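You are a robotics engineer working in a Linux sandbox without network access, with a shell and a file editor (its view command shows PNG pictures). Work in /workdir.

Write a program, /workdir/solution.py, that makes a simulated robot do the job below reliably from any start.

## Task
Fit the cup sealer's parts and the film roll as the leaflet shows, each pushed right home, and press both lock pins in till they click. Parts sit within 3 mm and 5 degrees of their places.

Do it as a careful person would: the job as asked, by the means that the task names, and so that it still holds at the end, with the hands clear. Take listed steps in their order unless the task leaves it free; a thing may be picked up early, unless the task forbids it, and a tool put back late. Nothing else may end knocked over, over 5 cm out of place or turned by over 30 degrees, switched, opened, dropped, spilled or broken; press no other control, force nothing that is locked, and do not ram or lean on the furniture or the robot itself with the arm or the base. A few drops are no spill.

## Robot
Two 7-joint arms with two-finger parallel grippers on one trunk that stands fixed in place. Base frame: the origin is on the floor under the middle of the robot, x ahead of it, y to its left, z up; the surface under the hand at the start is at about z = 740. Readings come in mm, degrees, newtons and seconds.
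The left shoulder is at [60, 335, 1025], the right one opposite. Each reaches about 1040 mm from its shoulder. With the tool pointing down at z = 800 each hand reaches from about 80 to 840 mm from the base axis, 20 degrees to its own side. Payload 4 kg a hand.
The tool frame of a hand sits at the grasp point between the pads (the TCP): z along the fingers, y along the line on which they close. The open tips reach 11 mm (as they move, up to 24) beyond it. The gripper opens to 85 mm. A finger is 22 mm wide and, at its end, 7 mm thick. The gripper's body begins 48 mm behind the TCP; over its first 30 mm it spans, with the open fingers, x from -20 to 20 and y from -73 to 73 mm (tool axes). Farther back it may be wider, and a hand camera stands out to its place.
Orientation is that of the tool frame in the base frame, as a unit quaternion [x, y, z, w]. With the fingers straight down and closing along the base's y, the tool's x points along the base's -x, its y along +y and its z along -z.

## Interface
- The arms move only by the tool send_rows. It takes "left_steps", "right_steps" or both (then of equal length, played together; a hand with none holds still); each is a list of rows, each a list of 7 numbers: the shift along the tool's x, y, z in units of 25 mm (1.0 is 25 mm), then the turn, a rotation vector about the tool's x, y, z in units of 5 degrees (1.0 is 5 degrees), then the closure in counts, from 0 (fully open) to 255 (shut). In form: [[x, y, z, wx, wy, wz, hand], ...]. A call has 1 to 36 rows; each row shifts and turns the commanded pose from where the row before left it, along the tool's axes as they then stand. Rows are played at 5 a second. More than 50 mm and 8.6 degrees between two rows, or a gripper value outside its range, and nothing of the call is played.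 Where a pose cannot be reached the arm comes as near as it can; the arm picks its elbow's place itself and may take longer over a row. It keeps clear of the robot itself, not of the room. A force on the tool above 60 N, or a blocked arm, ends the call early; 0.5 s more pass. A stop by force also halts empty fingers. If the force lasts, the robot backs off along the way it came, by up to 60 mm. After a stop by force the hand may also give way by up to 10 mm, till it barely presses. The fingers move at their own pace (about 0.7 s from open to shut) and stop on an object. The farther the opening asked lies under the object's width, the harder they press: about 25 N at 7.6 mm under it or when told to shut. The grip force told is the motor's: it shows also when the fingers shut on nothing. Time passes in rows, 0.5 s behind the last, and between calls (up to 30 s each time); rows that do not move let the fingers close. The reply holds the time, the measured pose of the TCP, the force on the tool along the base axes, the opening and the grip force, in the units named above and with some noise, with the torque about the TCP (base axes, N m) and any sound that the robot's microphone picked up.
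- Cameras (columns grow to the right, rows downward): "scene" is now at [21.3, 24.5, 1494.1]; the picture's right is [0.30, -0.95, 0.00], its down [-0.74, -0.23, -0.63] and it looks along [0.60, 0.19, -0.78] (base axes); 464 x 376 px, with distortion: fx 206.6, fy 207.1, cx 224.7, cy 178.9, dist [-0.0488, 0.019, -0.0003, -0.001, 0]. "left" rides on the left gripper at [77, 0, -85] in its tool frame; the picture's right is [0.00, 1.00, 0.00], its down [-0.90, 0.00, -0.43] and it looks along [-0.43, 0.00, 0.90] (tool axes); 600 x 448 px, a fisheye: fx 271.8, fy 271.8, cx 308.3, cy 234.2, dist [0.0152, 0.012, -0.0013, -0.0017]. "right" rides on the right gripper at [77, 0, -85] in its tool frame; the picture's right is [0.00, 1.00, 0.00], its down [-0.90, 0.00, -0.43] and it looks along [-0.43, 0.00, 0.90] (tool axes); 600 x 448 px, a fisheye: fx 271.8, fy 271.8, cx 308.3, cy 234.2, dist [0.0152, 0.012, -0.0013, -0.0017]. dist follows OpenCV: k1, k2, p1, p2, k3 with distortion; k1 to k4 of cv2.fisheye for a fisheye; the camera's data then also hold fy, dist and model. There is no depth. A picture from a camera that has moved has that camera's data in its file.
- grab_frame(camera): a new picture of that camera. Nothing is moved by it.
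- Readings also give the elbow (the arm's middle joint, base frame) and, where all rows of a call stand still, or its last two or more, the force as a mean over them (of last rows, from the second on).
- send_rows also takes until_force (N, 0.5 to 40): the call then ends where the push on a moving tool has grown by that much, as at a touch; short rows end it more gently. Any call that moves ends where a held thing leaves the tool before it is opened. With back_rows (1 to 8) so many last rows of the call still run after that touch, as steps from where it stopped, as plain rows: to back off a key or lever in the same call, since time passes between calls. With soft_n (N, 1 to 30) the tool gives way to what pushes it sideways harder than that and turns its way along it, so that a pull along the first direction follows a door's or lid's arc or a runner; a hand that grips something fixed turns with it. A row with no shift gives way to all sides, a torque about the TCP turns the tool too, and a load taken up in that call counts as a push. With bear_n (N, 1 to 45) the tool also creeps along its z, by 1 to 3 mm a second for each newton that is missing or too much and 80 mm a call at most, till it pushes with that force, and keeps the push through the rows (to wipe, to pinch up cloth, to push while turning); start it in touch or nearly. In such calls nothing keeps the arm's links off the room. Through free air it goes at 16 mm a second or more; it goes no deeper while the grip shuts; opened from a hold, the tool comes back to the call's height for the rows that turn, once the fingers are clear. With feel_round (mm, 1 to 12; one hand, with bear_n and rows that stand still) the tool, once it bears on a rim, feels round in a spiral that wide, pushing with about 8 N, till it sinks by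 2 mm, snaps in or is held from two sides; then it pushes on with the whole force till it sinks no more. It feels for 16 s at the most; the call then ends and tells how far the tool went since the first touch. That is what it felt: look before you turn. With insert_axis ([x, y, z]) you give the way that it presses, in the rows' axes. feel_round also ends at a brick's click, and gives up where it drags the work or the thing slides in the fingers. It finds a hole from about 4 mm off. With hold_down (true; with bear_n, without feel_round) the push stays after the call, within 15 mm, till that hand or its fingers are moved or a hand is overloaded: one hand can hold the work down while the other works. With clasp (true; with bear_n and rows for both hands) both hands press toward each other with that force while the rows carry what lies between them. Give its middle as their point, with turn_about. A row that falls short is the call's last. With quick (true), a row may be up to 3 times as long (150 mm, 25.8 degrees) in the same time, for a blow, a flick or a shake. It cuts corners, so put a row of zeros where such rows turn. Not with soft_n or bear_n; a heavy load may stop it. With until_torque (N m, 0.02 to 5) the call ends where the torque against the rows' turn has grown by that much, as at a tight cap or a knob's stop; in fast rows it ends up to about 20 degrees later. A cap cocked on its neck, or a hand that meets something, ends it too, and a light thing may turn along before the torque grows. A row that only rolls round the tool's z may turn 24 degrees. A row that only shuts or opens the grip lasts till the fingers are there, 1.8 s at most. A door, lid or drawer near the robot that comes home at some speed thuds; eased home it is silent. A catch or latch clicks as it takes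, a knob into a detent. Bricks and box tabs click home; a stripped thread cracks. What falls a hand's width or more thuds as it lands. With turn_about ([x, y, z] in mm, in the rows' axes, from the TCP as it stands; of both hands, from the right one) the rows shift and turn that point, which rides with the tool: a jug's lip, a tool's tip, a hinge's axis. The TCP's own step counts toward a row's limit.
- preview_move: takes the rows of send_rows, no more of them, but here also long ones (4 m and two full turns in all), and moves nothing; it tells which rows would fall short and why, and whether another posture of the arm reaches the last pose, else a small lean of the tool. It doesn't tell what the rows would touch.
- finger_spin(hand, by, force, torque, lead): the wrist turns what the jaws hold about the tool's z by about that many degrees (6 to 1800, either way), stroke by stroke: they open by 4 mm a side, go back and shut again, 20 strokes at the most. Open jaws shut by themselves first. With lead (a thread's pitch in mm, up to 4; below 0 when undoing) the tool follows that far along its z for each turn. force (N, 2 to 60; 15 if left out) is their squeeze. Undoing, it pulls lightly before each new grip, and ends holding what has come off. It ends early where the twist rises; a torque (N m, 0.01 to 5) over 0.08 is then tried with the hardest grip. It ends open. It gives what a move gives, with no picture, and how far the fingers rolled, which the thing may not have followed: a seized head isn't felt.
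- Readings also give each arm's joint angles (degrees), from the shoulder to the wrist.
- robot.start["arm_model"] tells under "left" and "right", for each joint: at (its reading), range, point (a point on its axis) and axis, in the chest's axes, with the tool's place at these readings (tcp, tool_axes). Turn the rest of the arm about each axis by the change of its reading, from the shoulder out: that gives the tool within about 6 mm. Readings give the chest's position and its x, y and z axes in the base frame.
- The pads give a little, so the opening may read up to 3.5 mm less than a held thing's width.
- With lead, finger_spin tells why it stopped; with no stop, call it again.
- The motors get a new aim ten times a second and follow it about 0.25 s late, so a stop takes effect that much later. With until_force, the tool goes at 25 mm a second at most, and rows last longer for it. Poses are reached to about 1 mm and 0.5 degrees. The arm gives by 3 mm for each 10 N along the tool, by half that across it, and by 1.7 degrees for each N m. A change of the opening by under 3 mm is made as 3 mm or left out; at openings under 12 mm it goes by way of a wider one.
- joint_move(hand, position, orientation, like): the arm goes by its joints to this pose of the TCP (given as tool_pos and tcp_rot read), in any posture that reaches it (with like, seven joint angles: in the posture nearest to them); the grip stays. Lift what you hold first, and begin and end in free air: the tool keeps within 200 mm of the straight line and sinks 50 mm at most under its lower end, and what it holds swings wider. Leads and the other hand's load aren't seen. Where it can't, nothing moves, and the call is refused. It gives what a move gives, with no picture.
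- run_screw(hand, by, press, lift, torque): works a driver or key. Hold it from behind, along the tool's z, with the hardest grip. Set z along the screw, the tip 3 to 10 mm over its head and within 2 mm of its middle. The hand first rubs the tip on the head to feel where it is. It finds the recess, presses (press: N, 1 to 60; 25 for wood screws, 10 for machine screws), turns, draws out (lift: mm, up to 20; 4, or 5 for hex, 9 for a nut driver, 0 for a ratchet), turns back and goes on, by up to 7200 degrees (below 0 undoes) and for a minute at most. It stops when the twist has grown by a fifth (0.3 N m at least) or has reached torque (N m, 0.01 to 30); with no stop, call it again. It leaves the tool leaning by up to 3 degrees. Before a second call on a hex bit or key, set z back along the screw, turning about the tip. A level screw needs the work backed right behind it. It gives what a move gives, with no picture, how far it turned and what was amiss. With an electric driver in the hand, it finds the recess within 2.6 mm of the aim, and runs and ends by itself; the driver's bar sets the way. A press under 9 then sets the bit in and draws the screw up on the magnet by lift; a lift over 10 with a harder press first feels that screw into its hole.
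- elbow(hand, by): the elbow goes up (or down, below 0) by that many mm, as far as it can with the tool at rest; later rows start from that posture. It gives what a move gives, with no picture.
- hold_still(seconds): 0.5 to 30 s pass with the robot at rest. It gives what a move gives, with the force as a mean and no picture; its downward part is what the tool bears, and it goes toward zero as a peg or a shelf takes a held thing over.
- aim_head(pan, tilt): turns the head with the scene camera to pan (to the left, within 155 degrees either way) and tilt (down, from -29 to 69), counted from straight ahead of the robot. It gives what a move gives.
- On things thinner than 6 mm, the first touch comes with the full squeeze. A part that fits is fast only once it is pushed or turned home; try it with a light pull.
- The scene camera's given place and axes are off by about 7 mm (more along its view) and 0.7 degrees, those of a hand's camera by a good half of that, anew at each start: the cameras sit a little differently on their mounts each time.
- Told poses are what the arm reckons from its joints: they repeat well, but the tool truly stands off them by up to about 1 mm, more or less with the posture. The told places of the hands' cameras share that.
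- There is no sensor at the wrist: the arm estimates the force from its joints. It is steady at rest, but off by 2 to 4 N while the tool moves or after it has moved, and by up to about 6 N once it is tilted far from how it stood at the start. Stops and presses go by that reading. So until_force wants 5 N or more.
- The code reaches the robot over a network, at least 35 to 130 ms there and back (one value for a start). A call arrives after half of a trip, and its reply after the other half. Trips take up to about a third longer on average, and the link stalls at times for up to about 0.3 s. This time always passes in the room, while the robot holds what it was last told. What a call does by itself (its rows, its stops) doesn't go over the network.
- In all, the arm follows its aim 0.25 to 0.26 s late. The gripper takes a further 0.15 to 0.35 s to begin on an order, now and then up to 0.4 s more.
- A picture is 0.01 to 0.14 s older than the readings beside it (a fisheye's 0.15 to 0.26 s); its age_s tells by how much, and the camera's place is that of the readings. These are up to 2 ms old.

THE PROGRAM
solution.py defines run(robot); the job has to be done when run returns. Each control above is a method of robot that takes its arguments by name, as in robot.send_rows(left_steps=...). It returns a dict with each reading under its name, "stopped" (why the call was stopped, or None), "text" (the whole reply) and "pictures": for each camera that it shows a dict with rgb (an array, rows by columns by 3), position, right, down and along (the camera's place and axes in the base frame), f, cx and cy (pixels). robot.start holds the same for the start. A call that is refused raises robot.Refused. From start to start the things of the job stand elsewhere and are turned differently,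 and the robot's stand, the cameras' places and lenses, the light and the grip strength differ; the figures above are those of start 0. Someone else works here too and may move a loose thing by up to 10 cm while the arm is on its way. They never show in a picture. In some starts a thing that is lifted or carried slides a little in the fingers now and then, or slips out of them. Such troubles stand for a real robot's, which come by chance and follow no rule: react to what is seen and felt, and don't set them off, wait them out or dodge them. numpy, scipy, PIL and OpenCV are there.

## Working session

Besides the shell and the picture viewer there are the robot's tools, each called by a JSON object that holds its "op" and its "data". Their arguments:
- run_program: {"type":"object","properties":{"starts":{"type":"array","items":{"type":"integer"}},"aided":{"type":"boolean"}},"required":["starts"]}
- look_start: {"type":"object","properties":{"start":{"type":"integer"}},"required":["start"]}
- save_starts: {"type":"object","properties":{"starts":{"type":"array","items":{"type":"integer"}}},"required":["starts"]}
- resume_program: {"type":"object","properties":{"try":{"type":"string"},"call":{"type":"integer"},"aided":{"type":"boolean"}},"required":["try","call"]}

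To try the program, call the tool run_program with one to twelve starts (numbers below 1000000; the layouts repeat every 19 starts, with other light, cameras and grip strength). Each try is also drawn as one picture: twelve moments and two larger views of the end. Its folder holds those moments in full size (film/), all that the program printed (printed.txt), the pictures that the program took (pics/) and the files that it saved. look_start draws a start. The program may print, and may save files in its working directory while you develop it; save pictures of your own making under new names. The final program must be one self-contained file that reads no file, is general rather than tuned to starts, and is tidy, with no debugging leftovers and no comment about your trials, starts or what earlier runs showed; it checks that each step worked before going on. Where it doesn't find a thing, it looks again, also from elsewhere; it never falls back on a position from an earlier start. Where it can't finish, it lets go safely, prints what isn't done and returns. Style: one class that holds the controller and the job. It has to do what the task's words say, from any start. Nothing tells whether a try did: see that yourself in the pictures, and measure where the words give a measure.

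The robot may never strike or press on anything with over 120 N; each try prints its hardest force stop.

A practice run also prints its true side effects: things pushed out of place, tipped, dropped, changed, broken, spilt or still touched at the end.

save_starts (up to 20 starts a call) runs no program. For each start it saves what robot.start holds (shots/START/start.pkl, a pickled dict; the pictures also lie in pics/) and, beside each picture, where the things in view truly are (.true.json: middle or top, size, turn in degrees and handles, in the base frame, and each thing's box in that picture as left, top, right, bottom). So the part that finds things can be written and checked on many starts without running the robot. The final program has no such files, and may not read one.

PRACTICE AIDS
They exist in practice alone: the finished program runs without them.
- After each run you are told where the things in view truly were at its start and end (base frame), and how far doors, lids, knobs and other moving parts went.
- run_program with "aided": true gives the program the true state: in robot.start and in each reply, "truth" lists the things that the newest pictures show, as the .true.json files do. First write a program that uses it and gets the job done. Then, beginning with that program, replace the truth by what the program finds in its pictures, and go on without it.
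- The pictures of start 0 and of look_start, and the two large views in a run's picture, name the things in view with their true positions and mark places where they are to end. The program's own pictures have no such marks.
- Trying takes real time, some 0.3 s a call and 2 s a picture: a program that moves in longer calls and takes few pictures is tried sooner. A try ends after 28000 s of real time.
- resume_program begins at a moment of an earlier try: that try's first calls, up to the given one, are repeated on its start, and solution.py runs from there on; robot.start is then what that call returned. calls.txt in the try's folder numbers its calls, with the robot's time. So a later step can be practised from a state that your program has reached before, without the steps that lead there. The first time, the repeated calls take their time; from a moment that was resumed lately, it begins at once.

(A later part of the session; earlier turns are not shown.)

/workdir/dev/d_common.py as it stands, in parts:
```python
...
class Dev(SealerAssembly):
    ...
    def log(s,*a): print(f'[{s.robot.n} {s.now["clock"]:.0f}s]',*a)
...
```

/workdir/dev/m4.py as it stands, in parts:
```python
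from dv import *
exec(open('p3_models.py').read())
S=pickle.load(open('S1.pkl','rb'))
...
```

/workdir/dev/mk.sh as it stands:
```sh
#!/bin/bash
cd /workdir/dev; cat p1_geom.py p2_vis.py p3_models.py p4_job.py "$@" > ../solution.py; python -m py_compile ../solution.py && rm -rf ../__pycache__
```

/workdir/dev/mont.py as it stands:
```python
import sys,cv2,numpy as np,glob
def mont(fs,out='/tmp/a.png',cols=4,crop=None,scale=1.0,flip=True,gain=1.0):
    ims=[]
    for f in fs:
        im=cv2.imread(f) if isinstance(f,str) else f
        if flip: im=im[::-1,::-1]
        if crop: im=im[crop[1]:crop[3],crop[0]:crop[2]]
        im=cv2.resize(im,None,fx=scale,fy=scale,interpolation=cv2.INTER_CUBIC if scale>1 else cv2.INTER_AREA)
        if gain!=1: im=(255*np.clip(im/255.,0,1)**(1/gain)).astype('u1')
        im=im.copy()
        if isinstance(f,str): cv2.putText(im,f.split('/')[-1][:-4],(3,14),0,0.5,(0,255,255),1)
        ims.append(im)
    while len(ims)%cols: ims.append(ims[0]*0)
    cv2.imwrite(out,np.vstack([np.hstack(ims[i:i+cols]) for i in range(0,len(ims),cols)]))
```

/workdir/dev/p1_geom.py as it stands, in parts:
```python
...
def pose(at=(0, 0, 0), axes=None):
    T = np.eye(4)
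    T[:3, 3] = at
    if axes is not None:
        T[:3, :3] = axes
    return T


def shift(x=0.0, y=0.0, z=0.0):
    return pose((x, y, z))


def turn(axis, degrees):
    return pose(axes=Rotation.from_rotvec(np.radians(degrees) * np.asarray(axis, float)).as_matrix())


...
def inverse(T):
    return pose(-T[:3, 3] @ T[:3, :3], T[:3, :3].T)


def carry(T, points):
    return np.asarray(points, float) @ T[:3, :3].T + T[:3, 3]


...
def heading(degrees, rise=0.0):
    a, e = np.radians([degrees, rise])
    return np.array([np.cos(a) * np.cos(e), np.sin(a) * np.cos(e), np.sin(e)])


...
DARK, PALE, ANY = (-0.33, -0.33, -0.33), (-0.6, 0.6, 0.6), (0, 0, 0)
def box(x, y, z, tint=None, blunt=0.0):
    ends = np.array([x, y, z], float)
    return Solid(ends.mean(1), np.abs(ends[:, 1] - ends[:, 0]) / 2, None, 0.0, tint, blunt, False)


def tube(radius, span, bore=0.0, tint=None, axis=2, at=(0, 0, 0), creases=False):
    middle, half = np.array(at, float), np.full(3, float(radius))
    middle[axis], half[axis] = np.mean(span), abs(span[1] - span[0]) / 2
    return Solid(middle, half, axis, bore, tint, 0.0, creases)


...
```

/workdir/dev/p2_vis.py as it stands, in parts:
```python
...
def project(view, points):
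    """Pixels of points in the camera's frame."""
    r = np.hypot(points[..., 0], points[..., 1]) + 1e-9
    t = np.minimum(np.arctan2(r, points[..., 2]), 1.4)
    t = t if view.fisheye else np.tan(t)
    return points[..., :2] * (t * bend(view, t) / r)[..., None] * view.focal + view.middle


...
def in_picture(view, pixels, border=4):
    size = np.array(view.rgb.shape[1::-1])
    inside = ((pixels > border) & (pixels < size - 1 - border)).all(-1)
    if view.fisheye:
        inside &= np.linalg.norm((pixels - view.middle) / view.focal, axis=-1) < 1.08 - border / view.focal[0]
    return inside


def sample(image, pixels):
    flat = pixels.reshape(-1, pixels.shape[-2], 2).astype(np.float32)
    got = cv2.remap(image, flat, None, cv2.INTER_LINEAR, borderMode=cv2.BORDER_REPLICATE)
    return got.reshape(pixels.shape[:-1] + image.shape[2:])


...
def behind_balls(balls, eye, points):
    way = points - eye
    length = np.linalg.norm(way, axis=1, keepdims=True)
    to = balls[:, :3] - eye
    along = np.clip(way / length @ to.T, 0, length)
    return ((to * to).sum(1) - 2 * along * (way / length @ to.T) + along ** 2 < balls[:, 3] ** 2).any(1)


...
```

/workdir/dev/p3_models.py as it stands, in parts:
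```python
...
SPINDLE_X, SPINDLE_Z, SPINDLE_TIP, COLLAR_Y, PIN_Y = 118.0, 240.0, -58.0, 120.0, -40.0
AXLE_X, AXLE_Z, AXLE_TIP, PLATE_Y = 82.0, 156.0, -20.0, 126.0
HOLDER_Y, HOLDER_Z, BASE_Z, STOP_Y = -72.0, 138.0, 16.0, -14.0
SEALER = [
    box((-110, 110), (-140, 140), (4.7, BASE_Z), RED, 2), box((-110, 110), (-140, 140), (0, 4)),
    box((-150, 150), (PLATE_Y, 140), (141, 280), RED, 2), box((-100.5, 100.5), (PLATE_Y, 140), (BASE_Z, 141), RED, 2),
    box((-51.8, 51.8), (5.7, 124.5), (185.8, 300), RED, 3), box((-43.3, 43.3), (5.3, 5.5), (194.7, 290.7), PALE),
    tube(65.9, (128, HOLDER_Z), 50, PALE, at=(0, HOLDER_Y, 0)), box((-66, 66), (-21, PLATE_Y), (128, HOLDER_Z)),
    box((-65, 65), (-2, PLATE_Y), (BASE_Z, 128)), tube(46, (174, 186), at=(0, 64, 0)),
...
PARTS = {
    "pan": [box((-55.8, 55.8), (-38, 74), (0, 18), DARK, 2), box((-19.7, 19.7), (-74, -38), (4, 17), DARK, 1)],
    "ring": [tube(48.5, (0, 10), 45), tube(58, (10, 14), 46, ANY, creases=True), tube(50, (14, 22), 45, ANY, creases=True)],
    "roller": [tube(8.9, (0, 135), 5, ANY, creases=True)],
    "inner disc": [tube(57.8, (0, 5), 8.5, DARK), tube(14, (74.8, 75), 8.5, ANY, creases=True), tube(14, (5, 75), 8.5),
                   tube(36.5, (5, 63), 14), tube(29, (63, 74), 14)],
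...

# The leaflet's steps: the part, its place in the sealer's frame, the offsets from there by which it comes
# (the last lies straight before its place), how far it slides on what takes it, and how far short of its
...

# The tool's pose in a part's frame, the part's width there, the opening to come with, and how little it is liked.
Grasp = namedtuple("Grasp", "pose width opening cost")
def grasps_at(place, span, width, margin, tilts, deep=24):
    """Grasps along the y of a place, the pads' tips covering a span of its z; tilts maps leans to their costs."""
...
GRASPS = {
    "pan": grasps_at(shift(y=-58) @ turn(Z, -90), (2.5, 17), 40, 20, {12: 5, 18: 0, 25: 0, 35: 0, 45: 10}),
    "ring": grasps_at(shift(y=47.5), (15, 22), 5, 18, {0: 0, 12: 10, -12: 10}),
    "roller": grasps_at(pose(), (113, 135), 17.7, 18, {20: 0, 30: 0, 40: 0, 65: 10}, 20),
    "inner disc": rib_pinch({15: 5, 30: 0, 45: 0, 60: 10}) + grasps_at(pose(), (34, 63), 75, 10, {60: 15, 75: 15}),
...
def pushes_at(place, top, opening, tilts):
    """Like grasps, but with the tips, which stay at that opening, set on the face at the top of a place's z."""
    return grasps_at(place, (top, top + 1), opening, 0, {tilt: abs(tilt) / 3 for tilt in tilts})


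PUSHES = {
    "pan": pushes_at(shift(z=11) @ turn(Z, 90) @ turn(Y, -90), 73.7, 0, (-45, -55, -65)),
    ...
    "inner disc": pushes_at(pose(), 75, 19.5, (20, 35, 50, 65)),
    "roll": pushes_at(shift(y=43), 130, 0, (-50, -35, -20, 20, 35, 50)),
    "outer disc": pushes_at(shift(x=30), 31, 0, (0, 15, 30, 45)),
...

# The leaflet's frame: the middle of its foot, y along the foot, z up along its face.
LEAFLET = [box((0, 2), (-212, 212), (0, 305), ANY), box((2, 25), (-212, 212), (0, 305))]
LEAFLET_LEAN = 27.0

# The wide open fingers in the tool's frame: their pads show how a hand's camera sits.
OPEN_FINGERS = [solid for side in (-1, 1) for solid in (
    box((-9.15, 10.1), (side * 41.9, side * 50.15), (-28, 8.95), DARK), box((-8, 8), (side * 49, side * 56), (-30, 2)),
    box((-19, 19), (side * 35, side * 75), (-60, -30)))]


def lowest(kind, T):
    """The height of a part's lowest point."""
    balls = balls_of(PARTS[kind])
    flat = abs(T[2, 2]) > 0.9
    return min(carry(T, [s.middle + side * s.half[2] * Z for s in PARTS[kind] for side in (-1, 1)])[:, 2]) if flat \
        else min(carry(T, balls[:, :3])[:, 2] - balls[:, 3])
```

View /tmp/a.png

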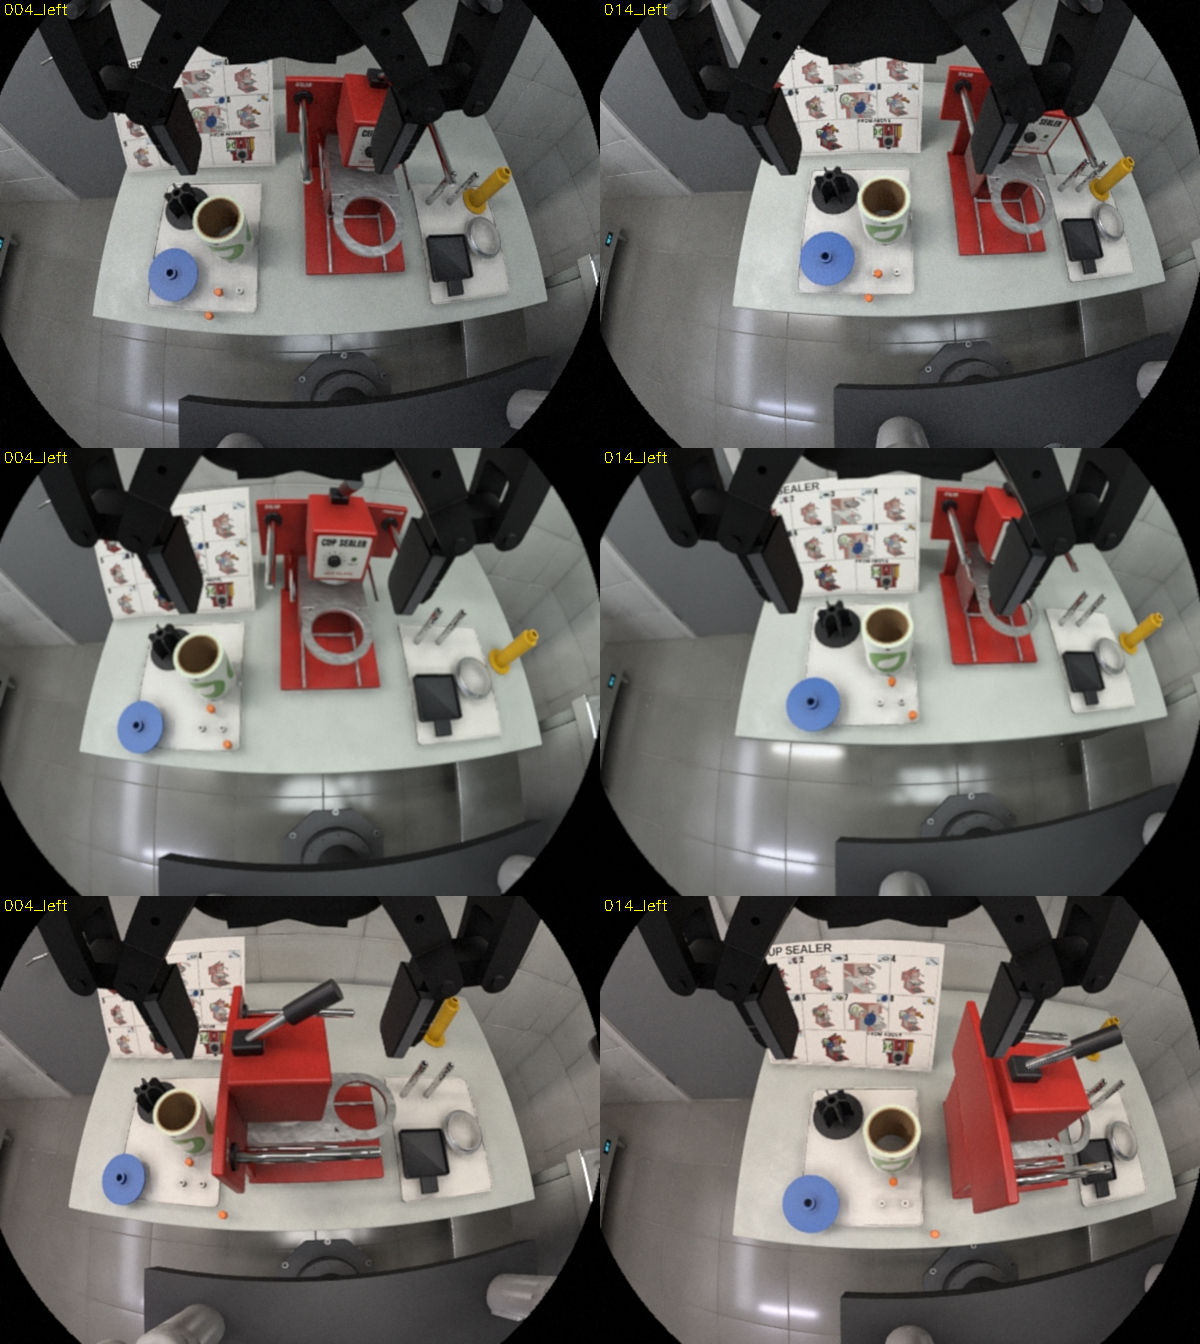

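```bash
cd /workdir/dev; python - <<'E'
from mont import mont
import glob
mont([glob.glob(f'/workdir/runs/008_start{s}/pics/{n}_*.png')[0] for s,n in ((2,277),(2,282),(5,279),(5,284))],cols=2,flip=False,gain=1.7,crop=(130,80,490,400),scale=1.4)
E
```

```text
(no output)
```

View /tmp/a.png

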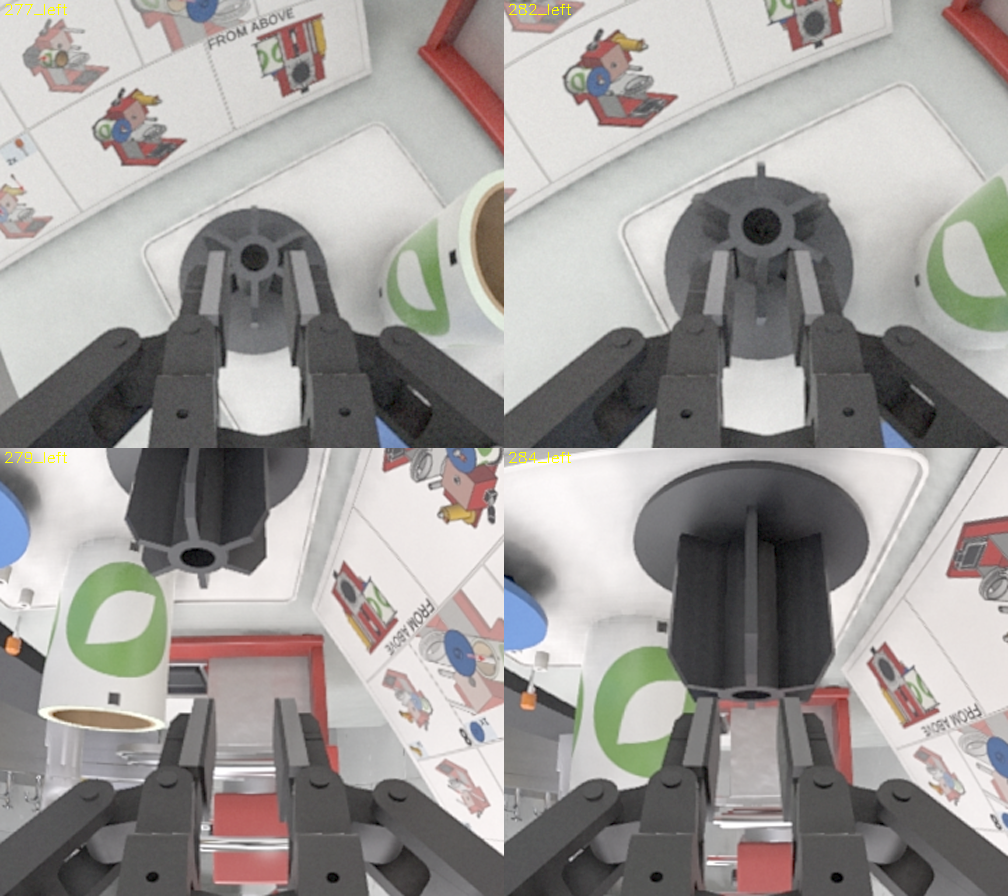

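```bash
cd /workdir/dev; ls ../runs/00[345]_start1/pics/*.png | sed 's/.*runs.//' | tr '\n' ' '; ls /workdir/pics | head -30
```

```text
003_start1/pics/000_left.png 003_start1/pics/000_right.png 003_start1/pics/000_scene.png 003_start1/pics/003_left.png 003_start1/pics/007_left.png 003_start1/pics/010_left.png 003_start1/pics/014_left.png 003_start1/pics/017_left.png 003_start1/pics/021_left.png 003_start1/pics/024_left.png 003_start1/pics/028_left.png 003_start1/pics/031_left.png 003_start1/pics/035_left.png 003_start1/pics/038_left.png 003_start1/pics/042_left.png 003_start1/pics/048_left.png 003_start1/pics/052_left.png 003_start1/pics/055_left.png 003_start1/pics/059_left.png 003_start1/pics/065_right.png 003_start1/pics/069_right.png 003_start1/pics/072_right.png 004_start1/pics/000_left.png 004_start1/pics/000_right.png 004_start1/pics/000_scene.png 004_start1/pics/005_left.png 004_start1/pics/008_left.png 004_start1/pics/012_left.png 004_start1/pics/016_left.png 004_start1/pics/020_left.png 004_start1/pics/023_left.png 004_start1/pics/028_left.png 004_start1/pics/032_left.png 004_start1/pics/035_left.png 004_start1/pics/040_left.png 004_start1/pics/044_left.png 004_start1/pics/047_left.png 004_start1/pics/054_right.png 004_start1/pics/057_right.png 004_start1/pics/061_right.png 004_start1/pics/064_right.png 004_start1/pics/069_right.png 004_start1/pics/074_right.png 004_start1/pics/078_right.png 004_start1/pics/083_right.png 004_start1/pics/086_right.png 004_start1/pics/091_right.png 004_start1/pics/095_right.png 004_start1/pics/098_right.png 004_start1/pics/102_right.png 005_start1/pics/000_left.png 005_start1/pics/000_right.png 005_start1/pics/000_scene.png 005_start1/pics/008_left.png 005_start1/pics/013_left.png 005_start1/pics/018_left.png 005_start1/pics/023_left.png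 005_start1/pics/027_left.png 005_start1/pics/031_left.png 005_start1/pics/034_left.png 005_start1/pics/039_left.png 005_start1/pics/045_left.png 005_start1/pics/052_left.png 005_start1/pics/058_left.png 005_start1/pics/063_left.png 005_start1/pics/070_left.png 005_start1/pics/078_left.png 005_start1/pics/081_left.png 005_start1/pics/086_right.png 005_start1/pics/091_right.png 005_start1/pics/095_right.png 005_start1/pics/100_right.png 005_start1/pics/103_right.png 005_start1/pics/107_right.png 005_start1/pics/110_right.png 005_start1/pics/119_right.png 005_start1/pics/123_right.png 005_start1/pics/130_right.png 005_start1/pics/135_right.png 005_start1/pics/139_right.png 005_start1/pics/145_right.png 005_start1/pics/153_right.png 005_start1/pics/157_right.png 
```

```bash
cd /workdir/dev; python - <<'E'
from mont import mont
import glob
mont([f'/workdir/runs/003_start1/pics/{n:03d}_left.png' for n in (3,7,10,14,17,21,24,28,31,35,38,42,48,52,55,59)],cols=4,flip=True,scale=0.45)
E
```

```text
(no output)
```

View /tmp/a.png

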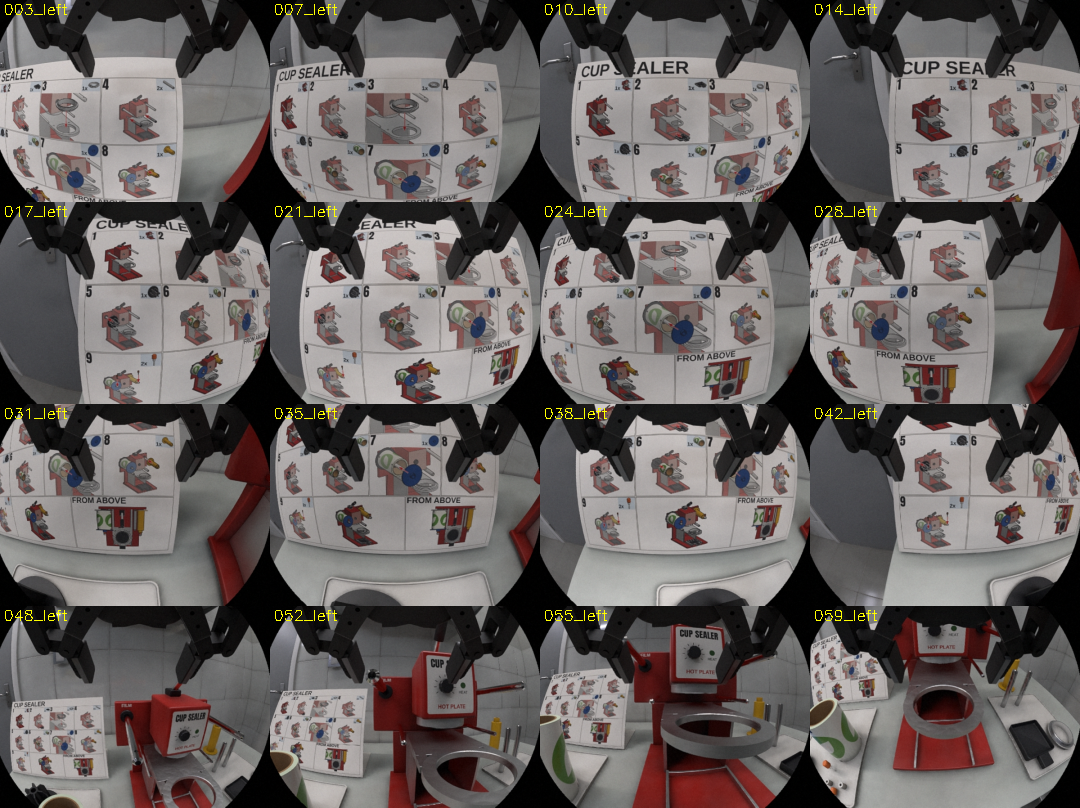

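```bash
cd /workdir/dev; python - <<'E'
from mont import mont
import cv2,numpy as np
a=cv2.imread('/workdir/runs/003_start1/pics/024_left.png')[::-1,::-1][195:335,215:375]
b=cv2.imread('/workdir/runs/003_start1/pics/031_left.png')[::-1,::-1][190:330,190:350]
mont([a.copy(),b.copy()],cols=2,flip=False,scale=3.6,gain=1.3)
E
```

```text
(no output)
```

View /tmp/a.png

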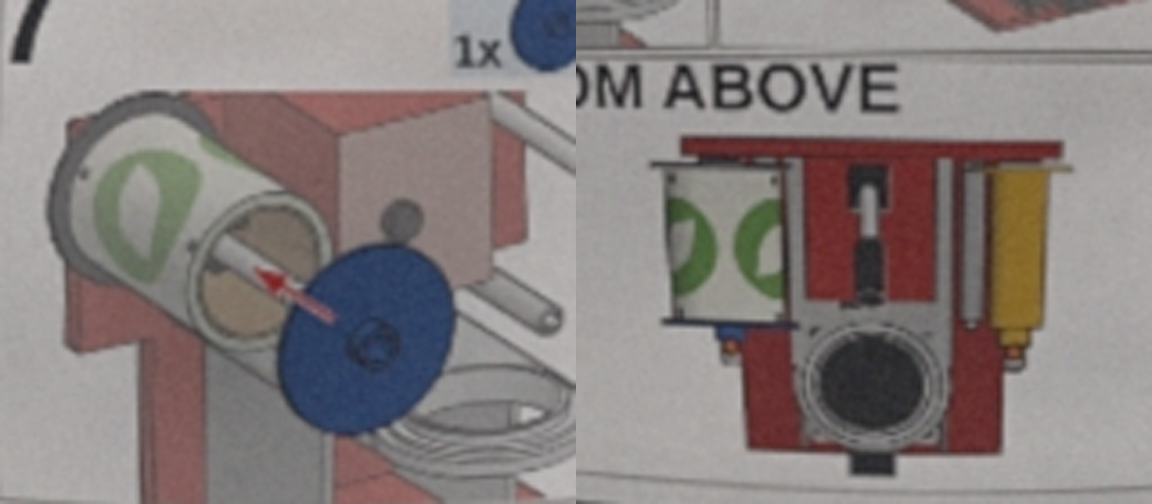

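```bash
cd /workdir/dev; cp p4_job.py p4_old.py; python - <<'E'
s=open('p3_models.py').read()
a=s.index("# The leaflet's steps:"); b=s.index("# The tool's pose in a part's frame")
s=s[:a]+'''# The leaflet's frame: the middle of its foot, y along the foot, z up along its face.
LEAFLET = [box((0, 2), (-210, 210), (0, 297), ANY), box((2, 25), (-210, 210), (0, 297))]
SHAPES = {**PARTS, "sealer": SEALER, "leaflet": LEAFLET}
PEG = [tube(5, (0, 30))]  # the trays hold the rollers upright on such


def lying(height, slope=0.0):
    """A round part on its side, its foot's middle at that height and its top sloping down."""
    return [turn(Z, a) @ shift(z=height) @ turn(Y, 90 + slope) for a in range(0, 360, 15)]


# How things stand as a rule, and how they may lie when they have fallen over.
STANDING = {**{kind: [pose()] for kind in PARTS}, "pan": [turn(Z, a) for a in range(0, 360, 8)],
            "sealer": [turn(Z, a) for a in range(0, 360, 10)],
            "leaflet": [turn(Z, a) @ turn(Y, 27) for a in range(-30, 31, 5)]}
FALLEN = {"pan": [], "ring": [], "roller": lying(8.9), "inner disc": lying(54.7, 19), "roll": lying(47.8),
          "outer disc": [], "spool": lying(39.6, 7.7), "pin": lying(8)}

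# The leaflet's steps: the part, its place in the sealer's frame, the way out of there, how far it slides on
# what takes it, the ways in by which it may come (offsets from its place, the last straight before it), and
# how far short of its place it may be let go, to be pushed from there.
Step = namedtuple("Step", "name kind home out travel ways shorts")


def on_shaft(name, kind, x, y, z, tip, shorts=(0,)):
    return Step(name, kind, shift(x, y, z) @ turn(X, 90), -Y, y - tip, [[(0, tip - y - 35, 0), (0, tip - y - 7, 0)]], shorts)


STEPS = [
    Step("drip pan", "pan", shift(0, STOP_Y - 74, BASE_Z), -Y, 25,
         [[start, (0, -25, 14), (0, -25, 0)] for start in ((0, -100, 35), (-110, -25, 35), (110, -25, 35))], (0, 25)),
    Step("cup ring", "ring", shift(0, HOLDER_Y, HOLDER_Z - 10), Z, 10, [[(0, -35, 45), (0, 0, 35), (0, 0, 17)]], (0,)),
    on_shaft("left guide roller", "roller", -AXLE_X, PLATE_Y, AXLE_Z, AXLE_TIP, (0, 40)),
    on_shaft("right guide roller", "roller", AXLE_X, PLATE_Y, AXLE_Z, AXLE_TIP, (0, 40)),
    on_shaft("inner reel disc", "inner disc", -SPINDLE_X, COLLAR_Y, SPINDLE_Z, SPINDLE_TIP, (0, 45, 90)),
    on_shaft("film roll", "roll", -SPINDLE_X, COLLAR_Y - 5, SPINDLE_Z, SPINDLE_TIP, (0, 12, 25)),
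    on_shaft("outer reel disc", "outer disc", -SPINDLE_X, COLLAR_Y - 109, SPINDLE_Z, SPINDLE_TIP, (0, 20)),
    on_shaft("take-up spool", "spool", SPINDLE_X, COLLAR_Y, SPINDLE_Z, SPINDLE_TIP, (0, 40)),
] + [Step(name, "pin", shift(x, PIN_Y, SPINDLE_Z + 8 - 19), Z, 19, [[(0, -25, 60), (0, 0, 40), (0, 0, 24)]], (0,))
     for name, x in (("left lock pin", -SPINDLE_X), ("right lock pin", SPINDLE_X))]

'''+s[b:]
s=s.replace('''    "pan": grasps_at(shift(y=-58) @ turn(Z, -90), (2.5, 17), 40, 20, {12: 5, 18: 0, 25: 0, 35: 0, 45: 10}),
''','''    "pan": grasps_at(shift(y=-58) @ turn(Z, -90), (2.5, 17), 40, 20, {12: 5, 18: 0, 25: 0, 35: 0, 45: 10})
    + [grasp for side in (-1, 1) for grasp in grasps_at(shift(side * 36, -36.5), (5, 18), 3, 14, {side * 35: 40, side * 50: 45})],
''')
s=s.replace('''pushes_at(shift(y=43), 130, 0, (-50, -35, -20, 20, 35, 50))''','''pushes_at(pose(), 130, 78, (20, 35, 50, 65))''')
a=s.index("# The leaflet's frame: the middle of its foot",s.index("PUSHES = {")); b=s.index("# The wide open fingers")
s=s[:a]+s[b:]
open('p3_models.py','w').write(s)

s=open('p2_vis.py').read()
s+='''

def rib_turn(views, eyes, T):
    """By how many degrees the inner disc's ribs, whose tops are lighter than the gaps, are turned from T."""
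    angles = np.arange(-30, 30)
    spots = np.array([[heading(a + rib) * r + 75 * Z for rib in range(0, 360, 60) for r in (19, 22, 25, 28)] for a in angles])
    spots, light = carry(T, spots), np.zeros(len(angles))
    for view, eye in zip(views, eyes):
        pixels = project(view, carry(inverse(eye), spots))
        seen = in_picture(view, pixels) & ~behind_balls(view.balls, view.pose[:3, 3], spots.reshape(-1, 3)).reshape(60, -1)
        grey = np.log(sample(view.rgb.mean(2), pixels) + 8)[:, seen.all(0)]
        if grey.size:
            grey = np.clip(grey - np.median(grey), -0.5, 0.3)
            light += grey.sum(1) * ((eye[:3, 3] - T[:3, 3]) @ T[:3, 2] > 100) / np.linalg.norm(eye[:3, 3] - T[:3, 3])
    return angles[ndimage.gaussian_filter1d(light, 3, mode="wrap").argmax()]
'''
open('p2_vis.py','w').write(s)
E
grep -n "grip\|lifted" ../runs/008_start2/printed.txt | cut -c1-90 | head -40
```

```text
4:[7 14s]   grip left 85.4 -> 85.1 0.2
9:[22 45s]   grip right 85.4 -> 85.1 0.1
25:[38 79s]   grip right 60.0 -> 60.5 0.1
30:[52 96s]   grip right 0.0 -> 40.0 32.7
31:[55 100s]   lifted F [-2.9  1.6 -2.1] 40.0
44:[86 133s]   grip right 49.0 -> 49.3 0.0
47:[93 141s]   grip right 23.0 -> 23.2 0.1
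52:[107 157s]   grip right 0.0 -> 6.4 32.0
53:[110 162s]   lifted F [-1.1  1.1 -0.2] 6.4
65:[137 191s]   grip right 14.0 -> 14.0 0.0
68:[143 198s]   grip right 35.7 -> 36.1 0.1
73:[157 213s]   grip right 0.0 -> 17.9 32.5
74:[160 218s]   lifted F [-1.6  3.2 -0.7] 17.9
85:[184 254s]   grip right 26.7 -> 27.2 0.1
88:[189 261s]   grip right 35.7 -> 36.1 0.1
93:[203 279s]   grip right 0.0 -> 17.1 32.7
94:[206 283s]   lifted F [-0.2  1.   0.3] 17.1
105:[228 317s]   grip right 26.7 -> 26.3 0.1
109:[236 332s]   grip left 20.0 -> 19.6 0.0
114:[250 349s]   grip left 0.0 -> 3.9 29.4
115:[253 353s]   lifted F [ 0.7 -0.2 -2.4] 3.9
127:[278 393s]   grip left 13.0 -> 12.9 0.0
130:[283 402s]   grip left 34.0 -> 33.9 0.0
135:[297 420s]   grip left 0.0 -> 13.7 32.7
136:[300 424s]   lifted F [ 0.4 -0.9 -4.6] 13.7
147:[324 460s]   grip left 19.0 -> 18.8 0.2
148:[329 467s]   grip left 0.0 -> 0.0 26.5
158:[343 499s]   grip left 46.0 -> 45.6 0.0
163:[357 516s]   grip left 0.0 -> 0.0 26.3
172:    super().pick(thing,plan); s.call('hold_still',seconds=0.5); s.log('  lifted F',s.f
188:    super().pick(thing,plan); s.call('hold_still',seconds=0.5); s.log('  lifted F',s.f
```

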